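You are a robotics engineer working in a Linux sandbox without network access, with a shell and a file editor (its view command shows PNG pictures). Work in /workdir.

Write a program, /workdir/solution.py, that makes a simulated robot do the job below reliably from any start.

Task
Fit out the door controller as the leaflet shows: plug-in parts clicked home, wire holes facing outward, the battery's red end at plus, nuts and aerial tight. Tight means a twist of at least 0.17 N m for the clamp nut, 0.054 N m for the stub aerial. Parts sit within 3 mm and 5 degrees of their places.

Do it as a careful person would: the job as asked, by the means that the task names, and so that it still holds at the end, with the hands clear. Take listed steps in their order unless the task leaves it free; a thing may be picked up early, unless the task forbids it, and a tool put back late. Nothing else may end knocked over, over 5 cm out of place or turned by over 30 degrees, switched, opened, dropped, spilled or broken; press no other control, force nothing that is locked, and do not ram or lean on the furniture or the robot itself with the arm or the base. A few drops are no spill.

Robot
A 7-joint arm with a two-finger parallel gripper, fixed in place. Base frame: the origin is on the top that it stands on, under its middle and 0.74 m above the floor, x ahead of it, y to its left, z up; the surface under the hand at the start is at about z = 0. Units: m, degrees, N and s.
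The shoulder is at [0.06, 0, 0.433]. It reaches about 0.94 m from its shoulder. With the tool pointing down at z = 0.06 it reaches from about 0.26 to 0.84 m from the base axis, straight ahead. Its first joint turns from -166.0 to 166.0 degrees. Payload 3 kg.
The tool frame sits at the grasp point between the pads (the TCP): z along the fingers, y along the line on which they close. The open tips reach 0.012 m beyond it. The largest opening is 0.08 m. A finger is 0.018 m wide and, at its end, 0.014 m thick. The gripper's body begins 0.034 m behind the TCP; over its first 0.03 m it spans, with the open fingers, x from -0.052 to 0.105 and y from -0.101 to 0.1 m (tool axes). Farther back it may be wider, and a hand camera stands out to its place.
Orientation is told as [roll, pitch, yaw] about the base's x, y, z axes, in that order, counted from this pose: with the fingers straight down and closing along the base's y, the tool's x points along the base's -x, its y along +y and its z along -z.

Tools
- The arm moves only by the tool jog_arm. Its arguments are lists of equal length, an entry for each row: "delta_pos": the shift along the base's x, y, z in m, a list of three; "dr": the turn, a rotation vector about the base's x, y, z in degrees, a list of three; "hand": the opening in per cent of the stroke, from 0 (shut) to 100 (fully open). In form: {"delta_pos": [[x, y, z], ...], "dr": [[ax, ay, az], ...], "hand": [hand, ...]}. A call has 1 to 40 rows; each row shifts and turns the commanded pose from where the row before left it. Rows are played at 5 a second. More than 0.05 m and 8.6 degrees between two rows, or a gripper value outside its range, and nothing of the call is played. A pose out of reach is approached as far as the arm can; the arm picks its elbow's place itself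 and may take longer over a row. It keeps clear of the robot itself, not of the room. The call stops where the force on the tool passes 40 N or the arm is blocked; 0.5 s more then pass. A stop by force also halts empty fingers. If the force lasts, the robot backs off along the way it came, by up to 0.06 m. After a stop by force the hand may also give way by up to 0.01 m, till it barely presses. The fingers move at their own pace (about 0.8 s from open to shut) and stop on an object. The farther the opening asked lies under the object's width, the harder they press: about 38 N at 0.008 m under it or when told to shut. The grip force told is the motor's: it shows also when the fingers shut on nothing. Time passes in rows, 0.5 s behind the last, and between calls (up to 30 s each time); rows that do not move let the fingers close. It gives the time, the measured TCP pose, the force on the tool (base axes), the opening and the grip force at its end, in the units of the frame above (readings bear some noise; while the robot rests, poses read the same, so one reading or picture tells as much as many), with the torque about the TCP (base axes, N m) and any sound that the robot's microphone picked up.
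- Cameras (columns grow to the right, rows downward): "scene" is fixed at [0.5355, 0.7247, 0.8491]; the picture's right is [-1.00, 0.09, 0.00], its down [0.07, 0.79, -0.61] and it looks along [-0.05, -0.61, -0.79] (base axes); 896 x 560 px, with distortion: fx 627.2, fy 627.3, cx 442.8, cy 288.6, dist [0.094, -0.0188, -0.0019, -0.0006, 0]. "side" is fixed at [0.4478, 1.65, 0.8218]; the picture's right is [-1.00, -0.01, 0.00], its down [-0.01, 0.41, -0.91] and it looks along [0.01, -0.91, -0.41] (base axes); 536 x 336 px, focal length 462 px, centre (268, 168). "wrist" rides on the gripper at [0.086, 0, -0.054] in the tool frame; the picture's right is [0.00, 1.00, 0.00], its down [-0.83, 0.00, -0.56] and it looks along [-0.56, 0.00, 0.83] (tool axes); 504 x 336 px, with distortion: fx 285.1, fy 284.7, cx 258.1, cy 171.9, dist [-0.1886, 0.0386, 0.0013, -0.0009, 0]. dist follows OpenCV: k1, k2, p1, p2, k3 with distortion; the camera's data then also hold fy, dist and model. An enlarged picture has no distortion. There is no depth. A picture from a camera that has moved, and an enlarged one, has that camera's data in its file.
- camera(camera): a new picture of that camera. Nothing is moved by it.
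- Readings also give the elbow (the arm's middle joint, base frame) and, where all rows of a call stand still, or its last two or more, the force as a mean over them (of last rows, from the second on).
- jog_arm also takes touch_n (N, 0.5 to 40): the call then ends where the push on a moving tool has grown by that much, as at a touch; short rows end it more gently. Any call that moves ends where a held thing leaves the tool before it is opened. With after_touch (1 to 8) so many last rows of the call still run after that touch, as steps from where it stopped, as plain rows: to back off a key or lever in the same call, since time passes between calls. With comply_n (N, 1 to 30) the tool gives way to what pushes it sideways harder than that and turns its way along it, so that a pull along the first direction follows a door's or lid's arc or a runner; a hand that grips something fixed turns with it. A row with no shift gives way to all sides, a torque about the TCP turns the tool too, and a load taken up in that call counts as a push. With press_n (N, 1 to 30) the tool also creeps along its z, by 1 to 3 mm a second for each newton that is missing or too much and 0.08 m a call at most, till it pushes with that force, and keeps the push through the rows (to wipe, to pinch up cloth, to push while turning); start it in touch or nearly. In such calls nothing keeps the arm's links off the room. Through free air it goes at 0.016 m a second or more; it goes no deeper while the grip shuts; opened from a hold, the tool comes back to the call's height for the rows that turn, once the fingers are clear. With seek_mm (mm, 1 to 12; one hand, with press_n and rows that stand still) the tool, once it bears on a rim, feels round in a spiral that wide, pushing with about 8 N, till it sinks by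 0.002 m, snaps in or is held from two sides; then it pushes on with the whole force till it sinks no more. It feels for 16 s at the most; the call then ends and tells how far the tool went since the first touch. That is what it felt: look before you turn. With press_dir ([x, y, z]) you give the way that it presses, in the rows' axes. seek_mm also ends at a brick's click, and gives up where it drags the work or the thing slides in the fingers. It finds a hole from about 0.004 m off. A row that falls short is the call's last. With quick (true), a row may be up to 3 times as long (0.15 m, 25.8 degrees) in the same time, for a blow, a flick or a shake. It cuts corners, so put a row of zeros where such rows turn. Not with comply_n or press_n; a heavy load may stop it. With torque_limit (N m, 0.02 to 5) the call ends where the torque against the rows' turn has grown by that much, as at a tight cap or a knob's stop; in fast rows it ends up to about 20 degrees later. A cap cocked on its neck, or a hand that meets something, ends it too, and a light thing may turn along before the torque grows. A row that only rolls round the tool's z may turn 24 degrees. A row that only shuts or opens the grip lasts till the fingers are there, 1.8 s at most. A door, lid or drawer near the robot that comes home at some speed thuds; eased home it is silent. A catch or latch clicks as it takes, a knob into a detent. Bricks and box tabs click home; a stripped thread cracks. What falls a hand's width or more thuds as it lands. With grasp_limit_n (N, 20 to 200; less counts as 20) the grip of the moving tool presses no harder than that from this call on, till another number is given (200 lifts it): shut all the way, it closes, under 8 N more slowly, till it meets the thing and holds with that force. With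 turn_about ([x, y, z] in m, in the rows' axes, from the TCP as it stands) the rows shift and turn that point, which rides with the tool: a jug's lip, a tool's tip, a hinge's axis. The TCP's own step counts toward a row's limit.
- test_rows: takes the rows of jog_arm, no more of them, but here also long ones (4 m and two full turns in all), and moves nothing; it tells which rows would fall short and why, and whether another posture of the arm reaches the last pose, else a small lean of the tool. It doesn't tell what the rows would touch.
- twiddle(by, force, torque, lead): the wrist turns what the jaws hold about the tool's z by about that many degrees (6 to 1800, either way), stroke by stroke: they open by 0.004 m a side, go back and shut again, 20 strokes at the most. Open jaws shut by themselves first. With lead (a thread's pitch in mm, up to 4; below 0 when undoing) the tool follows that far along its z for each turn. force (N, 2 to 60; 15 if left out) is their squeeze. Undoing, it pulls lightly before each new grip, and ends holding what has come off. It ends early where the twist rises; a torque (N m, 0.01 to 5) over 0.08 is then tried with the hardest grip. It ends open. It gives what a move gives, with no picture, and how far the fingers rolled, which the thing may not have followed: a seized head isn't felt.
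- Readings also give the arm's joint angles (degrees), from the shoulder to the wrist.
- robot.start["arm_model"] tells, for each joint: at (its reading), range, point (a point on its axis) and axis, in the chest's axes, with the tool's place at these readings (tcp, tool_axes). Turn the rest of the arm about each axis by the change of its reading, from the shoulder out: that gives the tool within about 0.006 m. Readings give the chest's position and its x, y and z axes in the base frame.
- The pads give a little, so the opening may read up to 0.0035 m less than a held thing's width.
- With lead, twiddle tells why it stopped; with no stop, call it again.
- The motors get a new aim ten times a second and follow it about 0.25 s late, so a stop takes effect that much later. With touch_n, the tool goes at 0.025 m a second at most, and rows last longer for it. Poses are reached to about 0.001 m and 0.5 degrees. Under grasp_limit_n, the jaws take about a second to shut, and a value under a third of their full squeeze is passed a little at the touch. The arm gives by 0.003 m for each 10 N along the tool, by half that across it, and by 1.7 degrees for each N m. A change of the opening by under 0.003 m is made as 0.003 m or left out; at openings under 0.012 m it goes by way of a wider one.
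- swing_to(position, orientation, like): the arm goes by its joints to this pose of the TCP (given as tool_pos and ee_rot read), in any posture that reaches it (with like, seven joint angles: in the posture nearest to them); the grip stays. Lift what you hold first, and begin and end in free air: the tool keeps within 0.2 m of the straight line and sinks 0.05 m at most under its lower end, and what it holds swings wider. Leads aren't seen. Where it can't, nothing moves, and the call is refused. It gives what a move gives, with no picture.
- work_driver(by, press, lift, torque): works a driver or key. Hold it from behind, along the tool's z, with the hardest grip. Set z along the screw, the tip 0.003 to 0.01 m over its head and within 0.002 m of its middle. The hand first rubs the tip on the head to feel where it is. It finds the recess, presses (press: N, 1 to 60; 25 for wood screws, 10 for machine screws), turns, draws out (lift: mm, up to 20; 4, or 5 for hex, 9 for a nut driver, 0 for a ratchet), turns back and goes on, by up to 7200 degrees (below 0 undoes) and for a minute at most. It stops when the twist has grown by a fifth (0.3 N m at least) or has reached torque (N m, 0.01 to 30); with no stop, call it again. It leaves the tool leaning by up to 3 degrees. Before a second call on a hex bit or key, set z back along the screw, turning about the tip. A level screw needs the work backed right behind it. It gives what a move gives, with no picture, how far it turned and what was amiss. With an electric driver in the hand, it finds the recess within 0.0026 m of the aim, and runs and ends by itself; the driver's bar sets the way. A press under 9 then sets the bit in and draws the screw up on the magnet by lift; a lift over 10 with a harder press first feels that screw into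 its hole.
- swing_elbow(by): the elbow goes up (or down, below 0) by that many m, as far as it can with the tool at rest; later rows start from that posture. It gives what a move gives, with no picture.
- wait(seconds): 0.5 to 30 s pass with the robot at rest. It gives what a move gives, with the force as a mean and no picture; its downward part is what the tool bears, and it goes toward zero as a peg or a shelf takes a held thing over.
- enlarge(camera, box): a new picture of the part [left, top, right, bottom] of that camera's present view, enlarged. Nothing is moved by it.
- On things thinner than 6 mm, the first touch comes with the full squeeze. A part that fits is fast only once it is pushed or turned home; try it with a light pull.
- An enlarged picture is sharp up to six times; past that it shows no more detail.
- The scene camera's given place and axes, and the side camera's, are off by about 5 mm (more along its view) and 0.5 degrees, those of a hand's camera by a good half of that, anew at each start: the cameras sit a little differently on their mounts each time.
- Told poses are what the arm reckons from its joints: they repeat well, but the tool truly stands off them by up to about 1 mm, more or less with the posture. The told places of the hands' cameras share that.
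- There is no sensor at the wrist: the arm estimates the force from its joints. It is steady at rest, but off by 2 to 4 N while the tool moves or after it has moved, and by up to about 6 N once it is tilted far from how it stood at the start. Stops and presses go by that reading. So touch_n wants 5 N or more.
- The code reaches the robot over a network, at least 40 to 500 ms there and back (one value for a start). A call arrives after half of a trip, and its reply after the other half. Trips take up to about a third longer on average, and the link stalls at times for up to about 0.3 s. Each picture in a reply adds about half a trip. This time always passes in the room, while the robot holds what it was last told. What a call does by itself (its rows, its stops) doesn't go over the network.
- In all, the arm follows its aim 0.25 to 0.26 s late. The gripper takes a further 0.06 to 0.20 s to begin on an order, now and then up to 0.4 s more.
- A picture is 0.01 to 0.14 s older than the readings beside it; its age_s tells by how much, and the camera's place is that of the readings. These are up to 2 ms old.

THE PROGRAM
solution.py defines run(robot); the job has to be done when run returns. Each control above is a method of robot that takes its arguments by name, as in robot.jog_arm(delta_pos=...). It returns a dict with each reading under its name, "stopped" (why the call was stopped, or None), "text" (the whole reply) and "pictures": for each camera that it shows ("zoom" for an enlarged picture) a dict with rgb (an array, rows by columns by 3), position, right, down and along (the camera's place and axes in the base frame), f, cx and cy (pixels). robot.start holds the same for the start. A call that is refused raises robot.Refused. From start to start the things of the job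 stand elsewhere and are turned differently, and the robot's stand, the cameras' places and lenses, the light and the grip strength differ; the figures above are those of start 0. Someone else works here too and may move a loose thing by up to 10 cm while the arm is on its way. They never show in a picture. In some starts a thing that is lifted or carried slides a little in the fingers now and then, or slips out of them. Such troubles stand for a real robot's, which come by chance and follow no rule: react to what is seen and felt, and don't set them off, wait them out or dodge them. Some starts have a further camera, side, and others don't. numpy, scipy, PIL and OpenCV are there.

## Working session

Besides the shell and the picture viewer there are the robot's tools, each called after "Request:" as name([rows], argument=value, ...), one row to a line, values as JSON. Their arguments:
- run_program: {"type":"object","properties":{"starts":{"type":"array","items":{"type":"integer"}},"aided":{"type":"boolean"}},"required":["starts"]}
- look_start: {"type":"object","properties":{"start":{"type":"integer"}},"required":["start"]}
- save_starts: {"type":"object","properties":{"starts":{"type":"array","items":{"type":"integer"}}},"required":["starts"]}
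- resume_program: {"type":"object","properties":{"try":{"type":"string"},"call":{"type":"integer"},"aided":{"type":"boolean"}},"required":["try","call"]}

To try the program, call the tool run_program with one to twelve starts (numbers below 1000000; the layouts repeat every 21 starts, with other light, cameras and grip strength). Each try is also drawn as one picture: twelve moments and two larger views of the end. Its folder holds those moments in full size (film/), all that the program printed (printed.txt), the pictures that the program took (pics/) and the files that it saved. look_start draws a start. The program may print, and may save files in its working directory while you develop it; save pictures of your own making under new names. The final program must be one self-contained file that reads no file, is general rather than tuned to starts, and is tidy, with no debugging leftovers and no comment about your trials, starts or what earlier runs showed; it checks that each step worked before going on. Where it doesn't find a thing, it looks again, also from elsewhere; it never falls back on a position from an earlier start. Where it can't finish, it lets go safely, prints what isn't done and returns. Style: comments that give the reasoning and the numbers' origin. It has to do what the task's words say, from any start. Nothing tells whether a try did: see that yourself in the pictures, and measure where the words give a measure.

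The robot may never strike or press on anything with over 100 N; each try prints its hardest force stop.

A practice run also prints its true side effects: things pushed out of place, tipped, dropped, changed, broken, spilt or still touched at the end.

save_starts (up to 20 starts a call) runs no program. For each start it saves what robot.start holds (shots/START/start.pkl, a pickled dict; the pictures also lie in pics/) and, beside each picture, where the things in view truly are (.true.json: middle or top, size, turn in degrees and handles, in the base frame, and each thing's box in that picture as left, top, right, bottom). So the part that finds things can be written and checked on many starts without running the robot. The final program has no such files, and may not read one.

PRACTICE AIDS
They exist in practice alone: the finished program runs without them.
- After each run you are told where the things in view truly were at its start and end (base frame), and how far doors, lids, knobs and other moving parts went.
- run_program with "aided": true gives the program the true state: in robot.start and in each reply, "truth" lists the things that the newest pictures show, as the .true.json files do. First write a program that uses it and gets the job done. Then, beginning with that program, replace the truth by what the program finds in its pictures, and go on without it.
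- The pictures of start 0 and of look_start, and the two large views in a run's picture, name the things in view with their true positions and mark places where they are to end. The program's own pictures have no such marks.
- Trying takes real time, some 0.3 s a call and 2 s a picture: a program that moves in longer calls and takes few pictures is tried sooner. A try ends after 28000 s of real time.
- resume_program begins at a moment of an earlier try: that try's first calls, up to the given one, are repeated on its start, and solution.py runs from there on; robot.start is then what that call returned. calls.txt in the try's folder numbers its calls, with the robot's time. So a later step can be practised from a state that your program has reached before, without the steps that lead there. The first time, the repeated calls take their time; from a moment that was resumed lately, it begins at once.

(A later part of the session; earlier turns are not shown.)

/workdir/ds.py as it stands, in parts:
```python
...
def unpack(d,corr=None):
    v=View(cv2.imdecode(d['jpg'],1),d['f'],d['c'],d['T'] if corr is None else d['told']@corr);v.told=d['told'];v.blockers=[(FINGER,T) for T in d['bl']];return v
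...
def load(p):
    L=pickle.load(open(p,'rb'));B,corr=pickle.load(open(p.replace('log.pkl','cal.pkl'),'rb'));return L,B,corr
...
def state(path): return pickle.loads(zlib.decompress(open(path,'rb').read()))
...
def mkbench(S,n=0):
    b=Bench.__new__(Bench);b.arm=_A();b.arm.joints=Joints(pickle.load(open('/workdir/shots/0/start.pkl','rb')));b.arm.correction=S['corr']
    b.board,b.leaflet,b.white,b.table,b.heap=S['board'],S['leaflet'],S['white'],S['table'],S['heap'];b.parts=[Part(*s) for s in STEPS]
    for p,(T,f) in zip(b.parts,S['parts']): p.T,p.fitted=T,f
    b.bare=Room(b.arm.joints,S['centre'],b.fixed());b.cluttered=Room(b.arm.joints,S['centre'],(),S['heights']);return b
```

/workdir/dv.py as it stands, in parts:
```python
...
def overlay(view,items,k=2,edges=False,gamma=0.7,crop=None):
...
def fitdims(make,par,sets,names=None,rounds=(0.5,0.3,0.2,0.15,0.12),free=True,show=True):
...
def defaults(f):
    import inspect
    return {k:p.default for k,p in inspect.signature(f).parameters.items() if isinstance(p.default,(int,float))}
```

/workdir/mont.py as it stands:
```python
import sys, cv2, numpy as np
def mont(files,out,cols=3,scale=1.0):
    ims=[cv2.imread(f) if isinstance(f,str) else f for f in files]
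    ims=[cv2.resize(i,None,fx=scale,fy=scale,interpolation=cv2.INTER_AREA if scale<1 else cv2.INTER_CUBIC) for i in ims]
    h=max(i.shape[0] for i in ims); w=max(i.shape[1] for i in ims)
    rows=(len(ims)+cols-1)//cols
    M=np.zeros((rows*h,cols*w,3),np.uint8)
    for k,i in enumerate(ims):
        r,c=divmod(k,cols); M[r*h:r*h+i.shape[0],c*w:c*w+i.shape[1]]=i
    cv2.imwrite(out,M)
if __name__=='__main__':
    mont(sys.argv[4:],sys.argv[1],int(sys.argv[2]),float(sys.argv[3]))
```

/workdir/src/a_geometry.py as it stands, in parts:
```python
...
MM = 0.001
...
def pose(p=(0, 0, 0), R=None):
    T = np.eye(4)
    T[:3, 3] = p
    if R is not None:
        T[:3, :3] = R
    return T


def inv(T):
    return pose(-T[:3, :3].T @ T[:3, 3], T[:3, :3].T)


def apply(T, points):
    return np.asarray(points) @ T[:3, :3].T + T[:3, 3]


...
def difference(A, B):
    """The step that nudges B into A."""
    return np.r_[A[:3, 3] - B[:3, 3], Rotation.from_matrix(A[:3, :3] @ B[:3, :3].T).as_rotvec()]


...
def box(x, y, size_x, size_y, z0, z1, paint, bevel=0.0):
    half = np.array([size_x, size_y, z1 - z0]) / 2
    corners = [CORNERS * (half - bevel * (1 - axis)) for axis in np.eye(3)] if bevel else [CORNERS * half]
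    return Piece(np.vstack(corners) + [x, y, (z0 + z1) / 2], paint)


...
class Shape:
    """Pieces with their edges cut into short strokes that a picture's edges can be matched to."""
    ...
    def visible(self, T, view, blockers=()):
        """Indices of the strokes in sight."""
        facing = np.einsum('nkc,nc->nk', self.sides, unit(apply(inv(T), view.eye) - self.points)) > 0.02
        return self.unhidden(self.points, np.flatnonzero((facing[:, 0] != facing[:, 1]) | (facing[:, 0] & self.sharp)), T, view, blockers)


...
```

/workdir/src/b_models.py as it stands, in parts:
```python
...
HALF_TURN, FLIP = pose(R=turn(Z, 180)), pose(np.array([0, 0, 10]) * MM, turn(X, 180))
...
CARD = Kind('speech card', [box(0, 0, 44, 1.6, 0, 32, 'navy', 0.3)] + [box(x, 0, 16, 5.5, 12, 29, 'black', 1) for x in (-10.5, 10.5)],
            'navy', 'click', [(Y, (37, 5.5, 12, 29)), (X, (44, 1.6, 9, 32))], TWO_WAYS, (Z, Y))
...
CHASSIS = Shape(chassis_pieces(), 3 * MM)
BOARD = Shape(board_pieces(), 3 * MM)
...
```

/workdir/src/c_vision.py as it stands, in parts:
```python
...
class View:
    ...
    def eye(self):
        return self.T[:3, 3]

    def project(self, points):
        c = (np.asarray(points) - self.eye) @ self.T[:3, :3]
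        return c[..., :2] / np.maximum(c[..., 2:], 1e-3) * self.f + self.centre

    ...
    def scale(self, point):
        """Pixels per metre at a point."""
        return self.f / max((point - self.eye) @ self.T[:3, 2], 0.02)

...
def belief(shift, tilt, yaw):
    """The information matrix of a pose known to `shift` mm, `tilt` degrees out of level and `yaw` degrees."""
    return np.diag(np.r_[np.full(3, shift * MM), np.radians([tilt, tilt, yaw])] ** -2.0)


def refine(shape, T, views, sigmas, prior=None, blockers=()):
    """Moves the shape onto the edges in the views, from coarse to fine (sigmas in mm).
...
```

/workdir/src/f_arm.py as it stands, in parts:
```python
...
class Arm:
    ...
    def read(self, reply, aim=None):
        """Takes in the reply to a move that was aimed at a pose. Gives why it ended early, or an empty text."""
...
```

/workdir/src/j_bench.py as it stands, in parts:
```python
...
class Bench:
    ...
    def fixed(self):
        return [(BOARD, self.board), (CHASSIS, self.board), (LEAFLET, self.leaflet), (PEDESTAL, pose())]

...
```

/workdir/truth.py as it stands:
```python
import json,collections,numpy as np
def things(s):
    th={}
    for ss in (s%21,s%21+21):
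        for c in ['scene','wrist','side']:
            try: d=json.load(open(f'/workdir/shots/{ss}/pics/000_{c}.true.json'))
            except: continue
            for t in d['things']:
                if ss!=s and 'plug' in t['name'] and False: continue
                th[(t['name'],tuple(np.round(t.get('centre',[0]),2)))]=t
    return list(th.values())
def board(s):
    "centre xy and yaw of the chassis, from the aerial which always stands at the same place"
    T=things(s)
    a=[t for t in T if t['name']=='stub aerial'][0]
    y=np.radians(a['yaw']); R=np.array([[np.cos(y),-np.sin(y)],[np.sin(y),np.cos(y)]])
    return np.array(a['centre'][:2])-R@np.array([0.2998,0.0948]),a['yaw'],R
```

```bash
cd /workdir && cat ds.py | head -60; cat t26.py | head -40; for s in 1 2 5 8 15 16 17 18; do echo "== $s"; grep -n "speech card" runs/014_start$s/out.txt | head -3 | cut -c1-200; awk '/PLAN speech/{c++} c==1{print; n++} n>14{exit}' runs/014_start$s/out.txt | grep "look_again\| fit d\|shares" | cut -c1-120; done
```

```text
from dv import *
from truth import board as tboard, things as tthings
def unpack(d,corr=None):
    v=View(cv2.imdecode(d['jpg'],1),d['f'],d['c'],d['T'] if corr is None else d['told']@corr);v.told=d['told'];v.blockers=[(FINGER,T) for T in d['bl']];return v
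def logs(): return sorted(glob.glob('/workdir/runs/01[0-2]_start*/log.pkl'),key=lambda p:int(p.split('start')[1].split('/')[0]))
def num(p): return int(p.split('start')[1].split('/')[0])
KINDS={'red plug-in fuse':RED_FUSE,'purple plug-in fuse':PURPLE_FUSE,'grey terminal plug':GREY_PLUG,'blue terminal plug':BLUE_PLUG,'green terminal plug':GREEN_PLUG,'orange terminal plug':ORANGE_PLUG,'lock relay':RELAY,'radio module':RADIO,'speech card':CARD,'standby battery':BATTERY,'battery clamp':CLAMP,'clamp nut':NUT,'stub aerial':AERIAL}
def load(p):
    L=pickle.load(open(p,'rb'));B,corr=pickle.load(open(p.replace('log.pkl','cal.pkl'),'rb'));return L,B,corr
def sq(im,n=160): return cv2.resize(im,(n,n),interpolation=cv2.INTER_AREA) if im.size else np.zeros((n,n,3),np.uint8)
import json,zlib
def state(path): return pickle.loads(zlib.decompress(open(path,'rb').read()))
def runview(d,n,corr,opening=.08):
    j=json.load(open(f'{d}/pics/{n:03d}_zoom.json'));j['rgb']=cv2.imread(f'{d}/pics/{n:03d}_zoom.png')[:,:,::-1].copy();v=mkview(j,corr);v.told=campose(j)
    H=v.told@inv(CAMERA);v.blockers=[(FINGER,H@s@pose(Y*opening/2)) for s in TWO_WAYS];return v
def runviews(d,a,b,corr): return [runview(d,n,corr) for n in range(a,b+1) if os.path.exists(f'{d}/pics/{n:03d}_zoom.json')]
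class _A: pass
def mkbench(S,n=0):
    b=Bench.__new__(Bench);b.arm=_A();b.arm.joints=Joints(pickle.load(open('/workdir/shots/0/start.pkl','rb')));b.arm.correction=S['corr']
    b.board,b.leaflet,b.white,b.table,b.heap=S['board'],S['leaflet'],S['white'],S['table'],S['heap'];b.parts=[Part(*s) for s in STEPS]
    for p,(T,f) in zip(b.parts,S['parts']): p.T,p.fitted=T,f
    b.bare=Room(b.arm.joints,S['centre'],b.fixed());b.cluttered=Room(b.arm.joints,S['centre'],(),S['heights']);return b
import re,sys,glob,os,pickle
from ds import *
out=[]
for d in sorted(glob.glob('runs/014_start*')):
    S=state(d+'/stock.pkz');L=open(d+'/out.txt').read().split('\n');kind=None;seen={}
    for i,l in enumerate(L):
        w=l.split()
        if len(w)>3 and w[2]=='PLAN' and 'none' not in l: kind=' '.join(w[3:w.index('up')])
        if 'TROUBLE in look_again' in l:
            p=L[i-1].split();f=glob.glob(f'{d}/{p[3]}_*.pkl')[0];D=pickle.load(open(f,'rb'))
            seen[kind]=seen.get(kind,0)+1
            if seen[kind]>2: continue
            K=[k for k in KINDS.values() if k.name==kind][0];v=unpack(D['views'][-1]);b=mkbench(S)
            sh=judge(K,D['R'],v,S['white'],b.fixed())(D['R'])
            print(d[9:],w[0],kind,p[3],len(D['views']),' '.join(p[4:]),sh.round(2),(apply(D['T'],K.shape.middle)*1e3).round(),[t for t in open(d+'/truth.txt') if t.startswith(w[0]+' ')][0].strip()[-50:] if any(t.startswith(w[0]+' ') for t in open(d+'/truth.txt')) else '')
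            im=cv2.imread(f[:-3]+'jpg')[:,-504:][:,86:418];cv2.putText(im,d[14:]+' '+p[3],(4,16),0,.5,(0,255,255),1);cv2.imwrite(f'tmp/la{len(out)}.jpg',im);out.append(f'tmp/la{len(out)}.jpg')
from mont import mont;mont(out,'v/m1.png',5)
== 1
21:135 184   interpret d016 speech card 2 score 129 lead 123 [0.54 0.22] [380.2 157.1  23.9] up [ 0.   -0.05  1.  ] 1.1
655:856 1267 PLAN speech card up [ 0.   -0.05  1.  ] width 5.5 14 at [ 0.   0.  25.9] lean -3 (0, 'SEAT') 2.3
695:880 1302 FITTED speech card cpu 224 real 3478
859 1273    look_again d261 [ 1.1 -1.9  0.   0.   0.4  2.4]
859 1273      shares [ 0.5 -0.2]
862 1277    look_again d262 [ 1.9 -1.8 -0.   0.1  0.1  0.4]
862 1277      shares [ 0.53 -0.21]
864 1278    fit d263 [-0.1 -0.2 -0.   0.5 -0.4 -0.4]
864 1278    fit d264 [ 0.3 -0.3  0.2  0.6 -0.2 -0.8]
870 1287    fit d265 [-0.4  0.8  0.4 -0.2 -1.   0.6]
870 1287    fit d266 [ 0.5 -0.1  1.6  0.4  0.1  0.9]
870 1287    fit d267 [-1.   1.3  1.  -2.6 -3.6  0.4]
870 1287    fit d268 [ 0.4 -0.2  1.6  0.8  0.1  0.6]
870 1287    fit d269 [-0.5  0.7 -0.   0.3 -0.   0.8]
== 2
19:132 152   interpret d014 speech card 2 score 257 lead 190 [0.54 0.32] [ 539.8 -378.4   24. ] up [0. 0. 1.] 1.5
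425:652 908 PLAN speech card up [0. 0. 1.] width 5.5 14 at [ 0.   0.  23.5] lean 0 (0, 'SEAT') 2.2
722:775 1094   interpret d285 speech card 2 score 503 lead 206 [0.49 0.45] [ 570.9 -150.9    3.3] up [-0.06  0.96  0.27] 1.4
656 915    look_again d136 [-1.7  0.1 -0.1 -0.4 -0.1  3. ]
656 915      shares [ 0.53 -0.17]
659 918    look_again d137 [-0.9 -0.3  0.1 -0.7 -0.   0.3]
659 918      shares [ 0.43 -0.16]
661 920    fit d138 [ 0.1  0.1  0.1 -0.3  0.1 -0.5]
661 920    fit d139 [ 0.2 -0.   0.1  0.1  0.2 -0.3]
669 931    fit d140 [ 0.4 -0.1  0.7  0.3  1.3  0.3]
669 931    fit d141 [-0.8 -0.1  1.2  0.3 -3.3  0.1]
669 931    fit d142 [ 1.2 -0.1  1.2  0.1  3.5  0.2]
669 931    fit d143 [-1.4 -0.1  1.9  0.2 -2.   0.2]
669 931    fit d144 [ 0.3 -0.1  1.4  0.4 -0.1  0.2]
== 5
19:132 181   interpret d014 speech card 2 score 112 lead 194 [0.47 0.09] [379.5 540.5  24. ] up [-0. -0.  1.] 1.0
20:134 184   interpret d015 speech card 3 score 286 lead 999 [0.5  0.31] [379.8 540.7  22.9] up [ 0.01 -0.04  1.  ] 2.2
643:969 1503 PLAN speech card up [ 0.01 -0.04  1.  ] width 5.5 14 at [ 0.   0.  23.5] lean -3 (0, 'SEAT') 2.1
973 1511    look_again d203 [ 1.5 -0.5  0.   0.   0.2 -3.2]
973 1511 TROUBLE in look_again the part is not where it was
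== 8
19:131 170   interpret d014 speech card 2 score 243 lead 291 [0.55 0.42] [ 590.5 -330.8   22.2] up [ 0.02 -0.07  1.  ] 1.1
374:572 822 PLAN speech card up [ 0.02 -0.07  1.  ] width 5.5 14 at [ 0.   0.  25.9] lean -4 (0, 'SEAT') 2.3
380:587 841   interpret d130 speech card 2 score 307 lead 480 [0.59 0.44] [ 590.  -332.5   22.5] up [-0.01  0.01  1.  ] 1.3
576 830    look_again d129 [-1.2 -0.8  0.  -0.3 -0.1 -3.2]
576 830 TROUBLE in look_again the part is not where it was
== 15
23:146 237   interpret d018 speech card 2 score 278 lead 229 [0.52 0.37] [ 590.5 -379.6   22.9] up [ 0.02 -0.09  1.  ] 1.3
586:902 1599 PLAN speech card up [ 0.02 -0.09  1.  ] width 5.5 14 at [-0.3  0.  33.2] lean -8 (-5, 'SEAT') 2.2
627:926 1638 FITTED speech card cpu 363 real 3891
907 1608    look_again d175 [-1.5  0.  -0.1 -0.6 -0.  -0.5]
907 1608      shares [0.55 0.3 ]
910 1612    look_again d176 [-0.3  0.3 -0.1 -0.1  0.2 -0.7]
910 1612      shares [0.45 0.14]
912 1614    fit d177 [-0.   0.2 -0.1 -0.4 -0.1 -0.5]
912 1614    fit d178 [-0.2  0.  -0.2 -0.5 -0.2 -0.4]
915 1620    fit d179 [ 2.8  0.1  0.1  0.5  2.9 -0.2]
915 1620    fit d180 [1.7 0.1 0.7 0.2 2.1 0.3]
915 1620    fit d181 [ 0.4  0.1 -0.1  0.9 -2.8 -0.8]
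915 1620    fit d182 [ 1.9  0.   0.8  0.8  1.  -0.3]
== 16
20:128 180   interpret d015 speech card 2 score 299 lead 999 [0.59 0.39] [381.7 240.8  23.3] up [ 0.   -0.13  0.99] 1.4
563:858 1368 PLAN speech card up [ 0.   -0.13  0.99] width 5.5 14 at [ 0.   0.  33.2] lean -7 (0, 'SEAT') 2.2
601:883 1406 FITTED speech card cpu 278 real 3386
862 1377    look_again d198 [-1.3 -0.8  0.   0.1 -0.1  0.2]
862 1377      shares [0.59 0.15]
865 1380    look_again d199 [-0.5  0.3 -0.1 -0.   0.1 -0.8]
865 1380      shares [0.5  0.01]
867 1382    fit d200 [-0.1 -0.  -0.   0.1 -0.4 -0.4]
867 1382    fit d201 [ 0.1 -0.1  0.1  0.  -0.3 -0.5]
873 1391    fit d202 [ 0.   0.1  1.5 -1.   0.7  0.3]
873 1391    fit d203 [ 0.  -0.4  0.6  2.7  0.8 -0.1]
873 1391    fit d204 [ 0.   0.8  0.9 -2.8  0.4  0.3]
873 1391    fit d205 [ 0.  -0.6  2.1  1.3  0.7  0.3]
873 1391    fit d206 [0.  0.1 1.1 1.6 1.  0.2]
== 17
20:124 175   interpret d015 speech card 2 score 159 lead 999 [0.47 0.21] [ 590.9 -378.1   24. ] up [ 0. -0.  1.] 1.6
21:127 182   interpret d016 speech card 3 score 179 lead 397 [0.46 0.2 ] [ 590.9 -378.1   24. ] up [-0. -0.  1.] 1.5
22:129 186   interpret d017 speech card 4 score 273 lead 532 [0.4  0.24] [ 589.9 -378.1   24. ] up [0. 0. 1.] 2.7
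937 1450    look_again d298 [-0.9  0.7  0.  -0.4 -0.1  2.6]
937 1450      shares [ 0.47 -0.23]
940 1453    look_again d299 [-2.1 -0.1  0.  -0.3 -0.1  0.3]
940 1453      shares [ 0.42 -0.21]
942 1455    fit d300 [-0.1  0.  -0.1 -0.2 -0.1 -0.7]
942 1455    fit d301 [-0.1 -0.2 -0.5 -0.1  0.6 -0.5]
949 1465    fit d302 [-0.6 -0.2  1.3 -0.2 -0.8  0.3]
949 1465    fit d303 [-0.7 -0.1  1.1  0.1 -2.8  0.2]
949 1465    fit d304 [ 1.1 -0.2  1.7 -0.5  2.9  0.2]
949 1465    fit d305 [ 0.3 -0.2  1.1 -0.5  0.4  0.1]
949 1465    fit d306 [ 2.5 -0.3  0.6 -0.3  5.2  0.2]
== 18
24:168 213   interpret d017 speech card 2 score 103 lead 999 [0.55 0.03] [381.2 -60.3  21.8] up [-0.06 -0.13  0.99] 1.0
566:931 1308 PLAN speech card up [-0.06 -0.13  0.99] width 5.5 14 at [ 0.   0.  33.2] lean 9 (0, 'SEAT') 2.0
604:955 1341 FITTED speech card cpu 241 real 3355
935 1316    look_again d198 [-0.9 -0.9  0.1  0.2 -0.2  0.2]
935 1316      shares [0.56 0.15]
938 1319    look_again d199 [-0.4  0.2  0.   0.1 -0.8 -1.2]
938 1319      shares [ 0.5  -0.07]
940 1320    fit d200 [ 0.2  0.   0.1  0.1  0.4 -0.1]
940 1320    fit d201 [ 0.1 -0.3  0.6  0.4  0.2 -0.2]
946 1329    fit d202 [ 0.2  0.   0.6 -1.  -0.2  0.1]
946 1329    fit d203 [ 0.1 -0.3 -0.5  1.9 -0.  -0. ]
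946 1329    fit d204 [ 0.2 -0.6  1.2  0.2 -0.4  0.2]
946 1329    fit d205 [ 0.2 -1.   2.1 -0.  -0.2  0.1]
946 1329    fit d206 [ 0.1 -0.9  2.   1.6  0.  -0.1]
```

```bash
cd /workdir && cat > t30.py <<'EOF'
from ds import *
from mont import mont
out=[]
for s,names in ((2,['d014','d137']),(16,['d015','d199']),(8,['d130'])):
    d=f'runs/014_start{s}';S=state(d+'/stock.pkz');b=mkbench(S)
    nest=b.board@pose(np.array([-190,95,8])*MM)
    for n in names:
        D=pickle.load(open(glob.glob(f'{d}/{n}_*.pkl')[0],'rb'))
        for v in D['views']:
            v=unpack(v);im=(255*(v.rgb/255.)**.6).astype(np.uint8)[:,:,::-1].copy()
            c=v.project(apply(nest,CARD.shape.middle));r=int(v.scale(nest[:3,3])*0.032)
            x0,y0=int(c[0]-r),int(c[1]-r);im=cv2.copyMakeBorder(im,200,200,200,200,0)[y0+200:y0+200+2*r,x0+200:x0+200+2*r]
            k=420/(2*r);im=cv2.resize(im,(420,420),interpolation=cv2.INTER_CUBIC)
            i=CARD.shape.visible(nest,v,b.fixed())
            for p in (v.project(apply(nest,CARD.shape.points[i]))-[x0,y0]+.5)*k-.5: cv2.circle(im,(int(p[0]*16),int(p[1]*16)),12,(0,255,255),-1,cv2.LINE_AA,4)
            cv2.imwrite(f'tmp/c{len(out)}.png',im);out.append(f'tmp/c{len(out)}.png')
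mont(out,'v/m1.png',4)
EOF
python3 t30.py
```

```text
(no output)
```

View /workdir/v/m1.png

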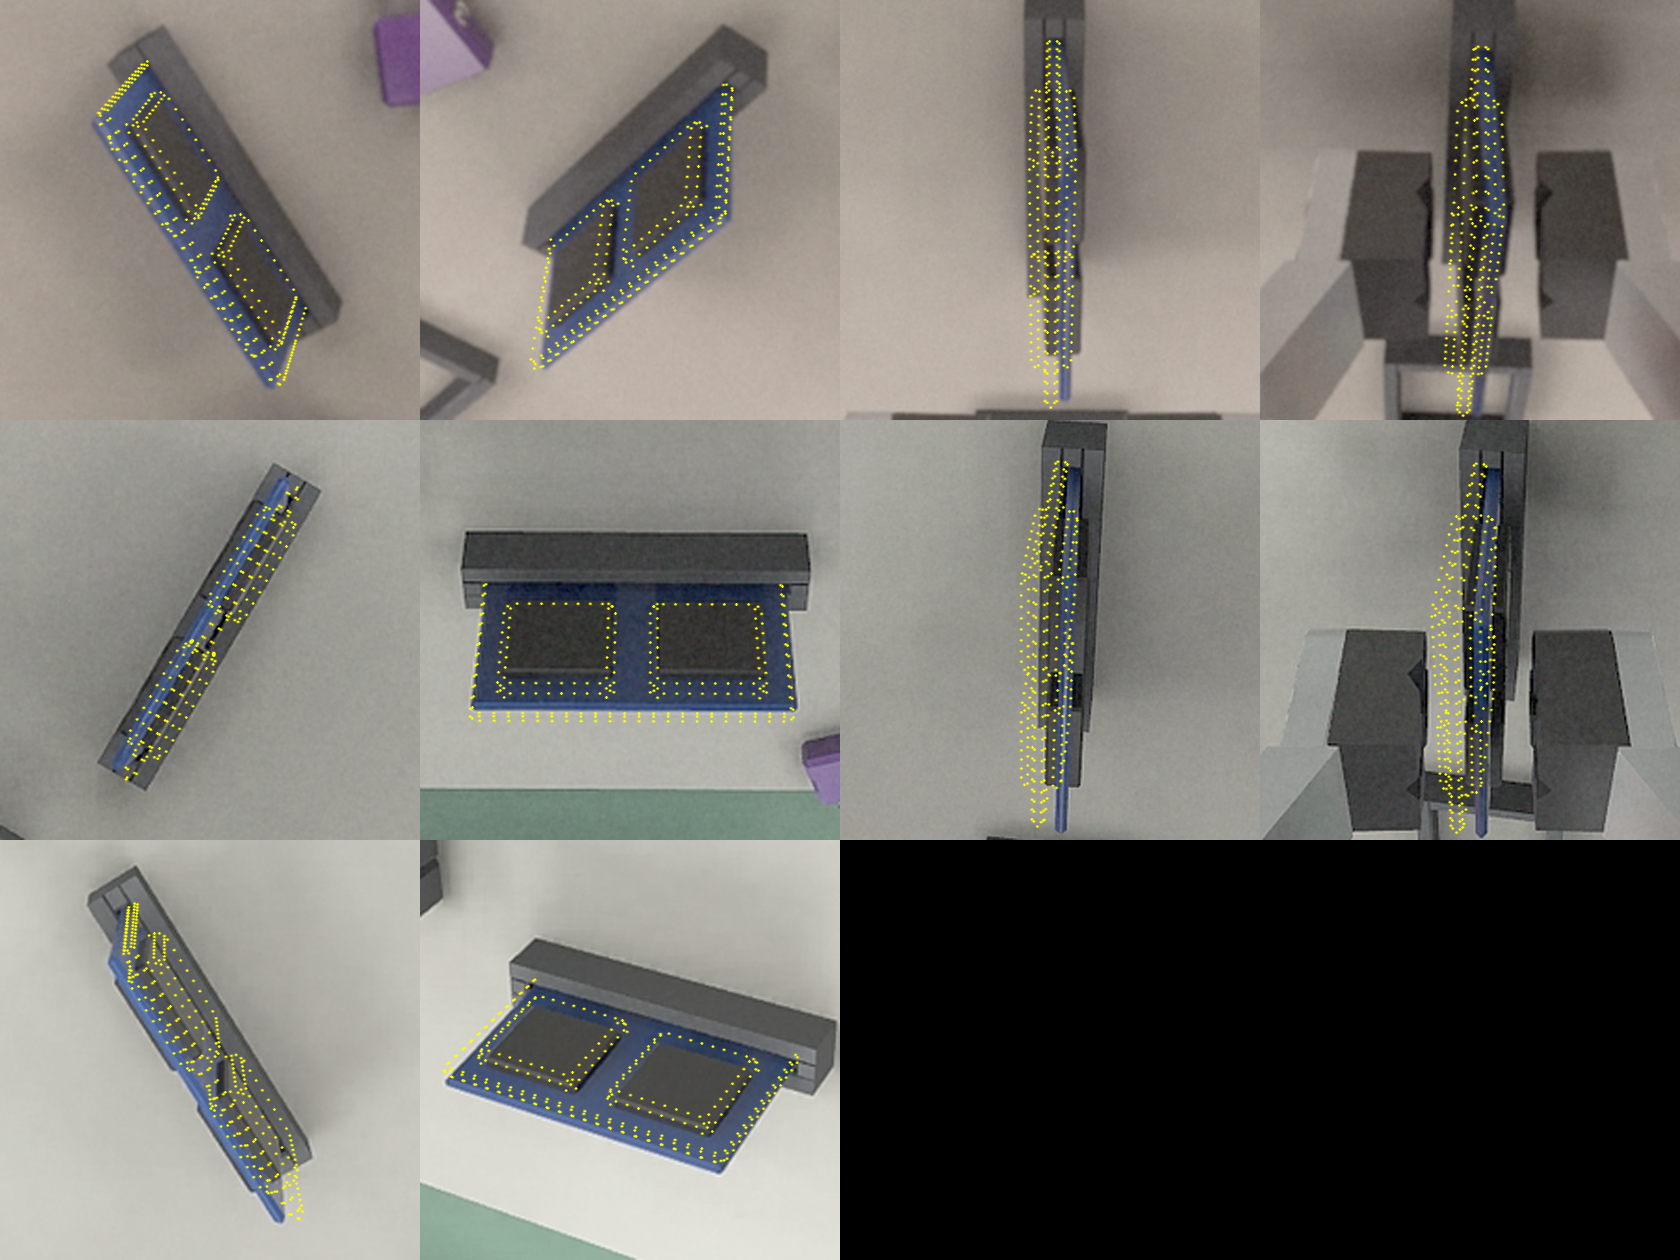

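```bash
cd /workdir && cat dv.py; cat runs/014_start2/truth.txt | grep "speech" | head -3; cat runs/014_start16/truth.txt | grep "speech" | head -3; python3 - <<'EOF'
import json,glob
for f in sorted(glob.glob('/workdir/shots/[0-9]/pics/*scene*.true.json'))[:3]:
    j=json.load(open(f));j=j['things'] if isinstance(j,dict) else j
    print([x for x in j if 'card' in x['name']])
EOF
```

```text
"dev helpers: load the sources, views from logs, overlays"
import glob,pickle,os,time
for _f in sorted(glob.glob('/workdir/src/*.py')): exec(compile(open(_f).read(),_f,'exec'))
from mont import mont
def campose(pic):
    U,_,V=np.linalg.svd(np.array([pic['right'],pic['down'],pic['along']]).T); return pose(pic['position'],U@V)
def mkview(pic,corr=np.eye(4),off=0.5):
    return View(pic['rgb'],pic['f'],[pic['cx']-off,pic['cy']-off],campose(pic)@corr)
def overlay(view,items,k=2,edges=False,gamma=0.7,crop=None):
    im=(255*(view.rgb/255.)**gamma).astype(np.uint8)[:,:,::-1]
    im=cv2.resize(im,None,fx=k,fy=k,interpolation=cv2.INTER_CUBIC)
    f=lambda p:tuple(np.round(((p+0.5)*k-0.5)*16).astype(int).tolist())
    if edges:
        for p,w in zip(view.edges[0],view.edges[2]): cv2.circle(im,f(p),0,(0,int(255*w),255),-1,shift=4)
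    for it in items:
        sh,T=it[:2]; i=sh.visible(T,view,it[2] if len(it)>2 else ())
        a=view.project(apply(T,sh.points[i]-sh.strokes[i]*.3));b=view.project(apply(T,sh.points[i]+sh.strokes[i]*.3))
        for p,q in zip(a,b): cv2.line(im,f(p),f(q),(255,0,255) if len(it)<4 else it[3],1,cv2.LINE_AA,4)
    if crop is not None:
        c=(view.project(crop[0])*k).astype(int); r=int(crop[1]*view.scale(crop[0])*k)
        im=im[max(0,c[1]-r):c[1]+r,max(0,c[0]-r):c[0]+r]
    return im
def explained(shape,T,view,sigma=0.15,blockers=()):
    i=shape.visible(T,view,blockers)
    if len(i)<4: return 0
    found,off,J,l=match(shape,T,view,i,sigma*MM)
    return (np.minimum(found,1.2*l)*np.exp(-0.5*(off/(sigma*MM))**2)).sum()/MM
def skewm(d): return np.array([[0,-d[2],d[1]],[d[2],0,-d[0]],[-d[1],d[0],0]])
def joint(items,corr,sigmas,zprior=None):
    "items: [shape,T,views(with .T0)] ; returns corr"
    for sg in sigmas:
        n=len(items);A=np.zeros((6+6*n,)*2);b=np.zeros(6+6*n)
        A[:6,:6]+=np.diag(1/np.array([.003]*3+[.006]*3)**2); b[:6]-=A[:6,:6]@difference(corr,np.eye(4))
        for k,it in enumerate(items):
            sh,T,V=it[:3]
            for v in V:
                v.T=v.T0@corr
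                I,p=evidence(sh,T,v,sh.visible(T,v),sg)
                R=v.T0[:3,:3];G=np.zeros((6,6+6*n));G[:3,:3]=-R;G[:3,3:6]=skewm(T[:3,3]-v.eye)@R;G[3:,3:6]=-R;G[:,6+6*k:12+6*k]=np.eye(6)
                A+=G.T@I@G;b+=G.T@p
            A[6+6*k:12+6*k,6+6*k:12+6*k]+=np.diag(np.repeat([1,sh.radius],3)/(4*sg*MM))**2
            if len(it)>3 and it[3] is not None:
                A[8+6*k,8+6*k]+=1/(0.0002)**2; b[8+6*k]+=(it[3]-apply(T,sh.middle)[2])/(0.0002)**2
        x=np.linalg.solve(A,b);corr=nudged(corr,x[:6])
        for k,it in enumerate(items): it[1]=nudged(it[1],x[6+6*k:12+6*k])
    for it in items:
        for v in it[2]: v.T=v.T0@corr
    return corr
def fitdims(make,par,sets,names=None,rounds=(0.5,0.3,0.2,0.15,0.12),free=True,show=True):
    "sets: list of [T,view] each with own pose. Gauss-Newton on dims by numeric derivative of stroke points"
    par=dict(par);names=names or list(par)
    for sg in rounds:
      for rep in range(2):
        sh=make(**par);D=[]
        for k in names:
            s2=make(**{**par,k:par[k]+0.02})
            tr=cKDTree(np.c_[s2.points,0.003*np.abs(unit(s2.strokes)),0.002*s2.sides.sum(1)]);d,j=tr.query(np.c_[sh.points,0.003*np.abs(unit(sh.strokes)),0.002*sh.sides.sum(1)])
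            dd=s2.points[j]-sh.points;t=unit(sh.strokes);dd-=t*(dd*t).sum(1,keepdims=True);dd[np.linalg.norm(dd,axis=1)>0.1*MM]=0
            D.append(dd/0.02)
        D=np.array(D);A=np.eye(len(names))*1/(3*sg)**2;b=np.zeros(len(names));keep=[]
        for st in sets:
            T,v=st[:2];i=sh.visible(T,v)
            if len(i)<4: keep.append(None);continue
            found,off,J,l=match(sh,T,v,i,sg*MM);w=np.minimum(found,1.5*l)/(4*MM)/(sg*MM)**2
            Jd=np.einsum('knc,nc->nk',D[:,i]@T[:3,:3].T,J[:,:3])
            P=np.diag(1/np.array([0.0003]*3+[0.004]*3)**2)*(1 if free else 1e4)
            Ai=np.linalg.inv((J.T*w)@J+P);bp=(J.T*w)@off+P@difference(st[2],T);C=(J.T*w)@Jd
            A+=(Jd.T*w)@Jd-C.T@Ai@C;b+=(Jd.T*w)@off-C.T@Ai@bp;keep.append((Ai,bp,C))
        x=np.linalg.solve(A,b)
        for k,d in zip(names,x): par[k]+=d
        for st,kp in zip(sets,keep):
            if kp: st[0]=nudged(st[0],kp[0]@(kp[1]-kp[2]@x))
    sd=np.sqrt(np.diag(np.linalg.inv(A)))
    if show: print(' '.join(f'{k}={par[k]:.2f}'+('?' if s>0.1 else '') for k,s in zip(names,sd)))
    return par
def defaults(f):
    import inspect
    return {k:p.default for k,p in inspect.signature(f).parameters.items() if isinstance(p.default,(int,float))}
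656 speech card [0.54, -0.379, 0.024] 180.0 4 [0.008, 0.04]
659 speech card [0.54, -0.379, 0.024] 180.0 4 [0.008, 0.04]
661 speech card [0.54, -0.38, 0.024] -179.0 1 [0.008, 0.04]
862 speech card [0.379, 0.24, 0.024] -90.0 3 [0.008, 0.04]
865 speech card [0.379, 0.24, 0.024] -90.0 3 [0.008, 0.04]
867 speech card [0.379, 0.24, 0.024] -90.0 5 [0.008, 0.04]
[{'name': 'speech card', 'centre': [0.65, 0.114, 0.024], 'size': [0.044, 0.005, 0.032], 'yaw': -135.0, 'tilt': 2, 'foot_top_z': [0.008, 0.04], 'box': [335, 298, 356, 323]}]
[{'name': 'speech card', 'centre': [0.381, 0.155, 0.024], 'size': [0.044, 0.005, 0.032], 'yaw': -45.0, 'tilt': 2, 'foot_top_z': [0.008, 0.04], 'box': [452, 168, 461, 194]}]
[{'name': 'speech card', 'centre': [0.54, -0.379, 0.024], 'size': [0.044, 0.005, 0.032], 'yaw': -180.0, 'tilt': 2, 'foot_top_z': [0.008, 0.04], 'box': [335, 306, 350, 335]}]
```

```bash
cd /workdir && cat > t31.py <<'EOF'
from ds import *
from mont import mont
def make(L=44.,H=32.,t=1.6,cx=10.5,w=16.,z0=12.,z1=29.,T=5.5,b1=.3,b2=1.):
    return Shape([box(0,0,L,t,0,H,'navy',b1)]+[box(x,0,w,T,z0,z1,'black',b2) for x in(-cx,cx)])
groups=[]
for d in sorted(glob.glob('runs/014_start*')):
    S=state(d+'/stock.pkz');b=mkbench(S);nest=b.board@pose(np.array([-190,95,8])*MM)
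    for f in sorted(glob.glob(d+'/d*study_speech_card.pkl')):
        D=pickle.load(open(f,'rb'))
        if np.linalg.norm(D['T'][:3,3]-nest[:3,3])>.004 or len(D['views'])!=2: continue
        V=[unpack(v) for v in D['views']]
        for v in V: v.blockers=v.blockers+[(BOARD,b.board)]
        groups.append([d,nest,V,D['T']])
        if sum(g[0]==d for g in groups)>=3: break
print(len(groups))
par=defaults(make)
for it in range(3):
    sh=make(**par);sets=[]
    for g in groups:
        d,nest,V,T=g
        if T[:3,0]@nest[:3,0]<0: T=T@HALF_TURN
        A=np.kron(np.eye(2),nest[:3,:3]);I=A@np.diag((np.array([.5,.5,.3,6,.3,.7])*np.repeat([MM,np.pi/180],3))**-2)@A.T
        T=refine(sh,T,V,(.8,.6,.5,.4,.3,.3,.25,.2),(nest,I))[0];g[3]=T
        if it==2: print(d[9:],(difference(inv(nest)@T,pose())*[1e3,1e3,1e3,57,57,57]).round(1))
        sets+=[[T,v,T] for v in V]
    par=fitdims(make,par,sets,rounds=(.5,.35,.25,.2))
out=[]
for d,nest,V,T in groups[:6]:
  for v in V:
    im=overlay(v,[(make(**par),T)],3,gamma=.5,crop=(apply(T,sh.middle),.03));cv2.imwrite(f'tmp/c{len(out)}.png',cv2.resize(im,(420,420)));out.append(f'tmp/c{len(out)}.png')
mont(out,'v/m1.png',4)
EOF
OMP_NUM_THREADS=1 python3 t31.py
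```

```text
10
L=44.01 H=31.44? t=1.52 cx=10.42 w=16.34 z0=12.34? z1=28.25? T=5.59 b1=0.01 b2=0.93
L=44.02 H=31.17? t=1.53 cx=10.41 w=16.32 z0=12.39? z1=28.03? T=5.69 b1=0.00 b2=0.92
start1 [-1.   0.3  0.2  2.  -0.1  0.2]
start15 [ 0.   0.6 -0.1  3.4  0.3  0.4]
start16 [-0.4  0.   0.2  3.2  0.1 -0.1]
start17 [-0.5  0.5  0.5  2.1  0.1 -0. ]
start17 [ 0.8  0.2 -0.6  1.2 -0.3  0.3]
start2 [ 0.3 -0.8 -0.4  1.2  0.3 -0.3]
start5 [ 0.6 -0.3 -0.   1.8  0.1  0.3]
start5 [-0.1  0.4 -0.  -2.2  0.1  0.2]
start8 [ 0.1  0.8 -0.5  1.9 -0.1  0.6]
start8 [ 0.2  1.4 -0.2 -2.2 -0.1  0. ]
L=44.02 H=30.96? t=1.53 cx=10.41 w=16.31 z0=12.28? z1=27.84? T=5.68 b1=0.00 b2=0.91
```

View /workdir/v/m1.png

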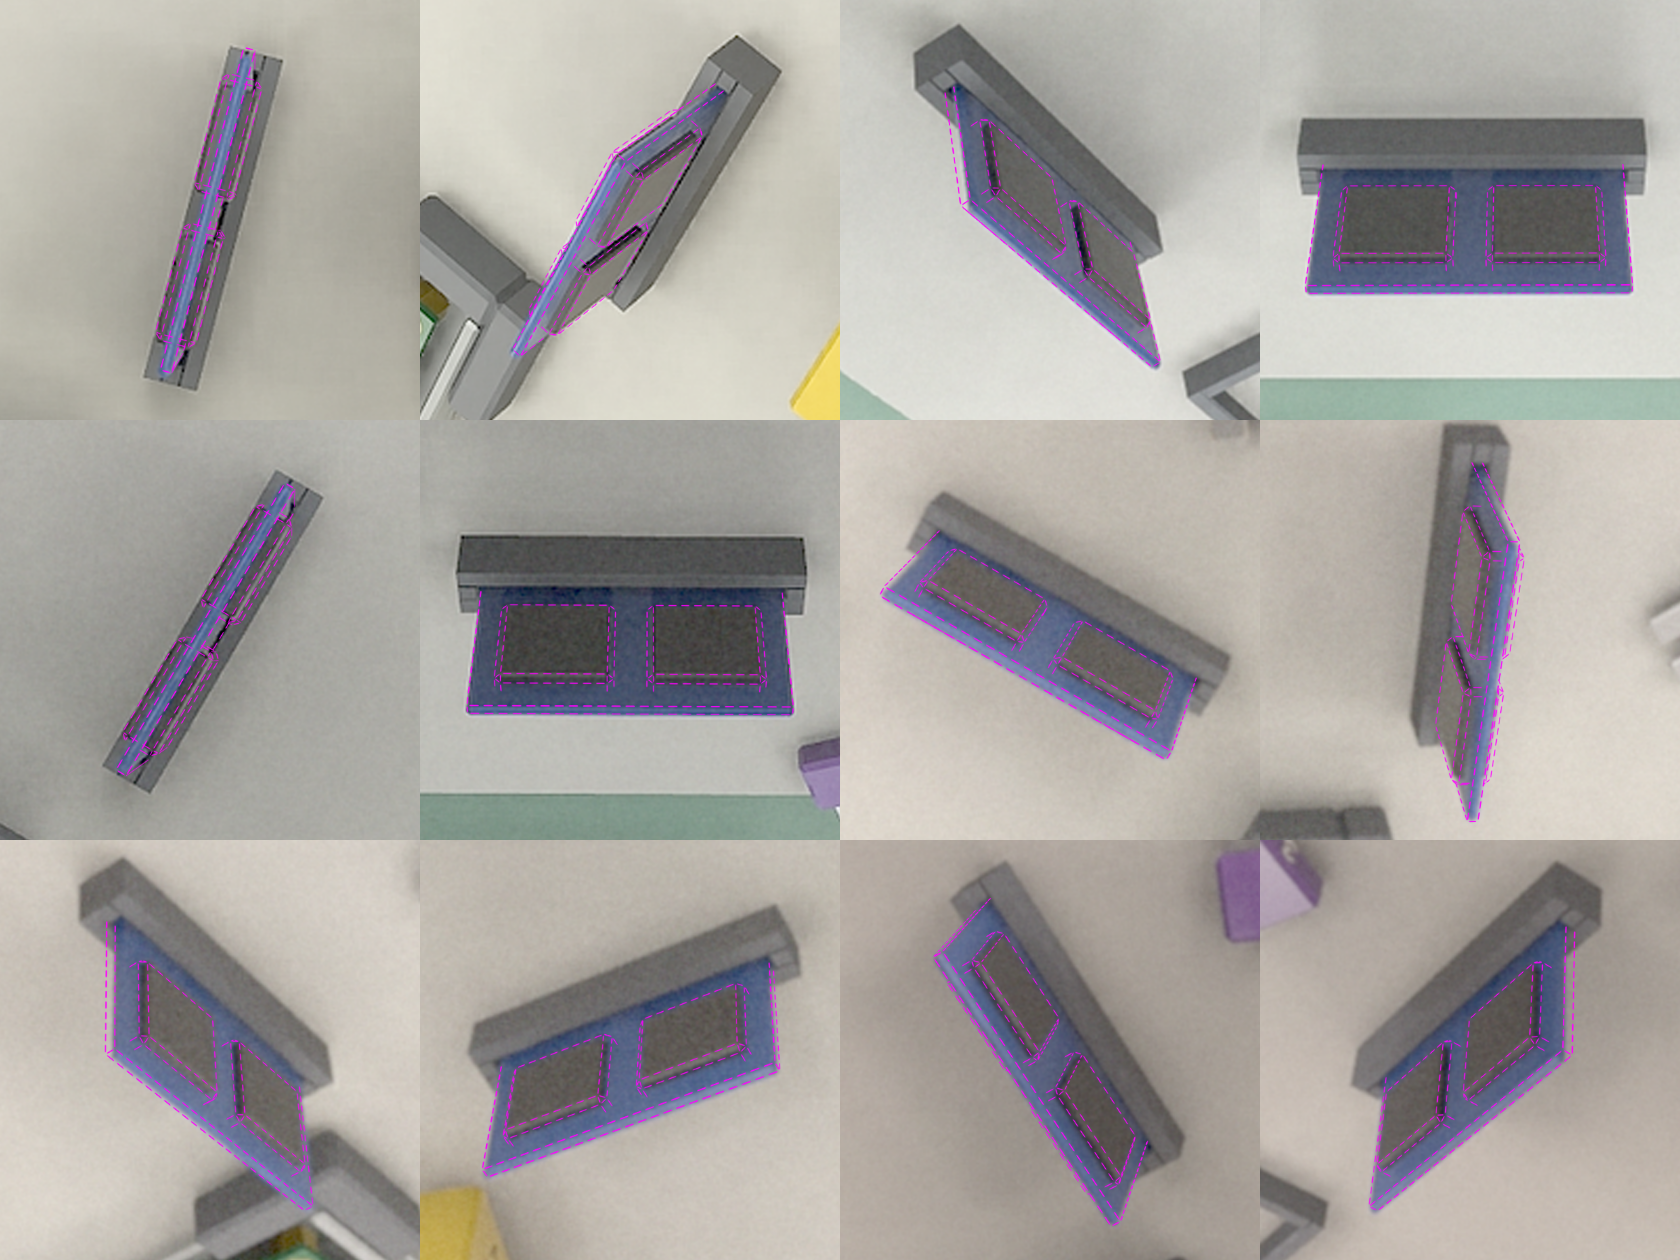

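```bash
cd /workdir && cat > t32.py <<'EOF'
from ds import *
from mont import mont
out=[]
for d in sorted(glob.glob('runs/014_start*')):
    S=state(d+'/stock.pkz');b=mkbench(S);nest=b.board@pose(np.array([-190,95,8])*MM)
    L=open(d+'/out.txt').read().split('\n');kind=None;n=0
    for l in L:
        w=l.split()
        if len(w)>3 and w[2]=='PLAN' and 'none' not in l: kind=' '.join(w[3:w.index('up')])
        if kind!='speech card': continue
        if 'LINEUP' in l and n<9:
            print('   lineup',(b.board[:3,:3].T@np.array(l.split('[')[1].strip('] ').split(),float)).round(1));n=99
        if len(w)>3 and w[2]=='look_again' and n<9:
            D=pickle.load(open(glob.glob(f'{d}/{w[3]}_*.pkl')[0],'rb'));V=[unpack(v) for v in D['views']]
            if len(V)<2 or np.linalg.norm(D['T'][:3,3]-nest[:3,3])>.006: continue
            n+=1
            B=refine(BOARD,b.board,V,(1.2,1,.8,.6,.4,.3,.3,.25),(b.board,belief(.7,.02,.02)),[(CARD.shape,D['R']),(CHASSIS,b.board)])[0]
            N=B@inv(b.board)@nest
            print(d[9:],w[3],'nest',((inv(nest)@N)[:3,3]*1e3).round(1),'card',((inv(nest)@D['R'])[:3,3]*1e3).round(1),'cardmid',(apply(inv(nest)@D['R'],CARD.shape.middle)*1e3).round(1))
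            for v in V:
                if len(out)<12: cv2.imwrite(f'tmp/c{len(out)}.png',overlay(v,[(BOARD,B,[(CARD.shape,D['R'])])],1.2,gamma=.5)[:,100:500]);out.append(f'tmp/c{len(out)}.png')
mont(out,'v/m1.png',4)
EOF
OMP_NUM_THREADS=1 python3 t32.py
```

```text
start1 d262 nest [ 0.7 -0.3 -0.7] card [2.2 0.3 0.1] cardmid [ 2.4 -0.5 16.1]
   lineup [ 0.4  0.1 -0.5]
start15 d176 nest [ 0.4 -0.2 -0.2] card [ 1.6  1.  -0.6] cardmid [ 1.8 -0.6 15.3]
   lineup [-0.3  0.1 -0.4]
start16 d199 nest [-0.5 -1.5 -0.7] card [ 0.1  0.4 -0.3] cardmid [ 0.2 -1.6 15.5]
   lineup [ 0.8 -0.3 -0.5]
start17 d299 nest [ 0.5  0.6 -0.6] card [3.8 0.1 0.5] cardmid [ 3.9 -0.  16.5]
   lineup [ 0.6  0.5 -0.2]
start18 d199 nest [-0.1  0.3 -0.7] card [ 1.6  3.1 -1.4] cardmid [ 0.7  0.7 14.4]
   lineup [ 0.6  0.6 -0.1]
start2 d137 nest [ 0.  -0.6 -0.2] card [ 2.8 -0.2  0.8] cardmid [ 2.9 -0.5 16.8]
   lineup [ 0.8 -0.  -0.5]
start5 d208 nest [ 1.5 -0.2 -1. ] card [-2.5  0.7  0.5] cardmid [-2.6  1.  16.5]
   lineup [-0.2 -0.2 -0.2]
start8 d132 nest [ 0.7  0.5 -1. ] card [-1.6  0.8 -0.8] cardmid [-1.8  1.1 15.2]
   lineup [ 0.4 -0.4 -0.7]
```

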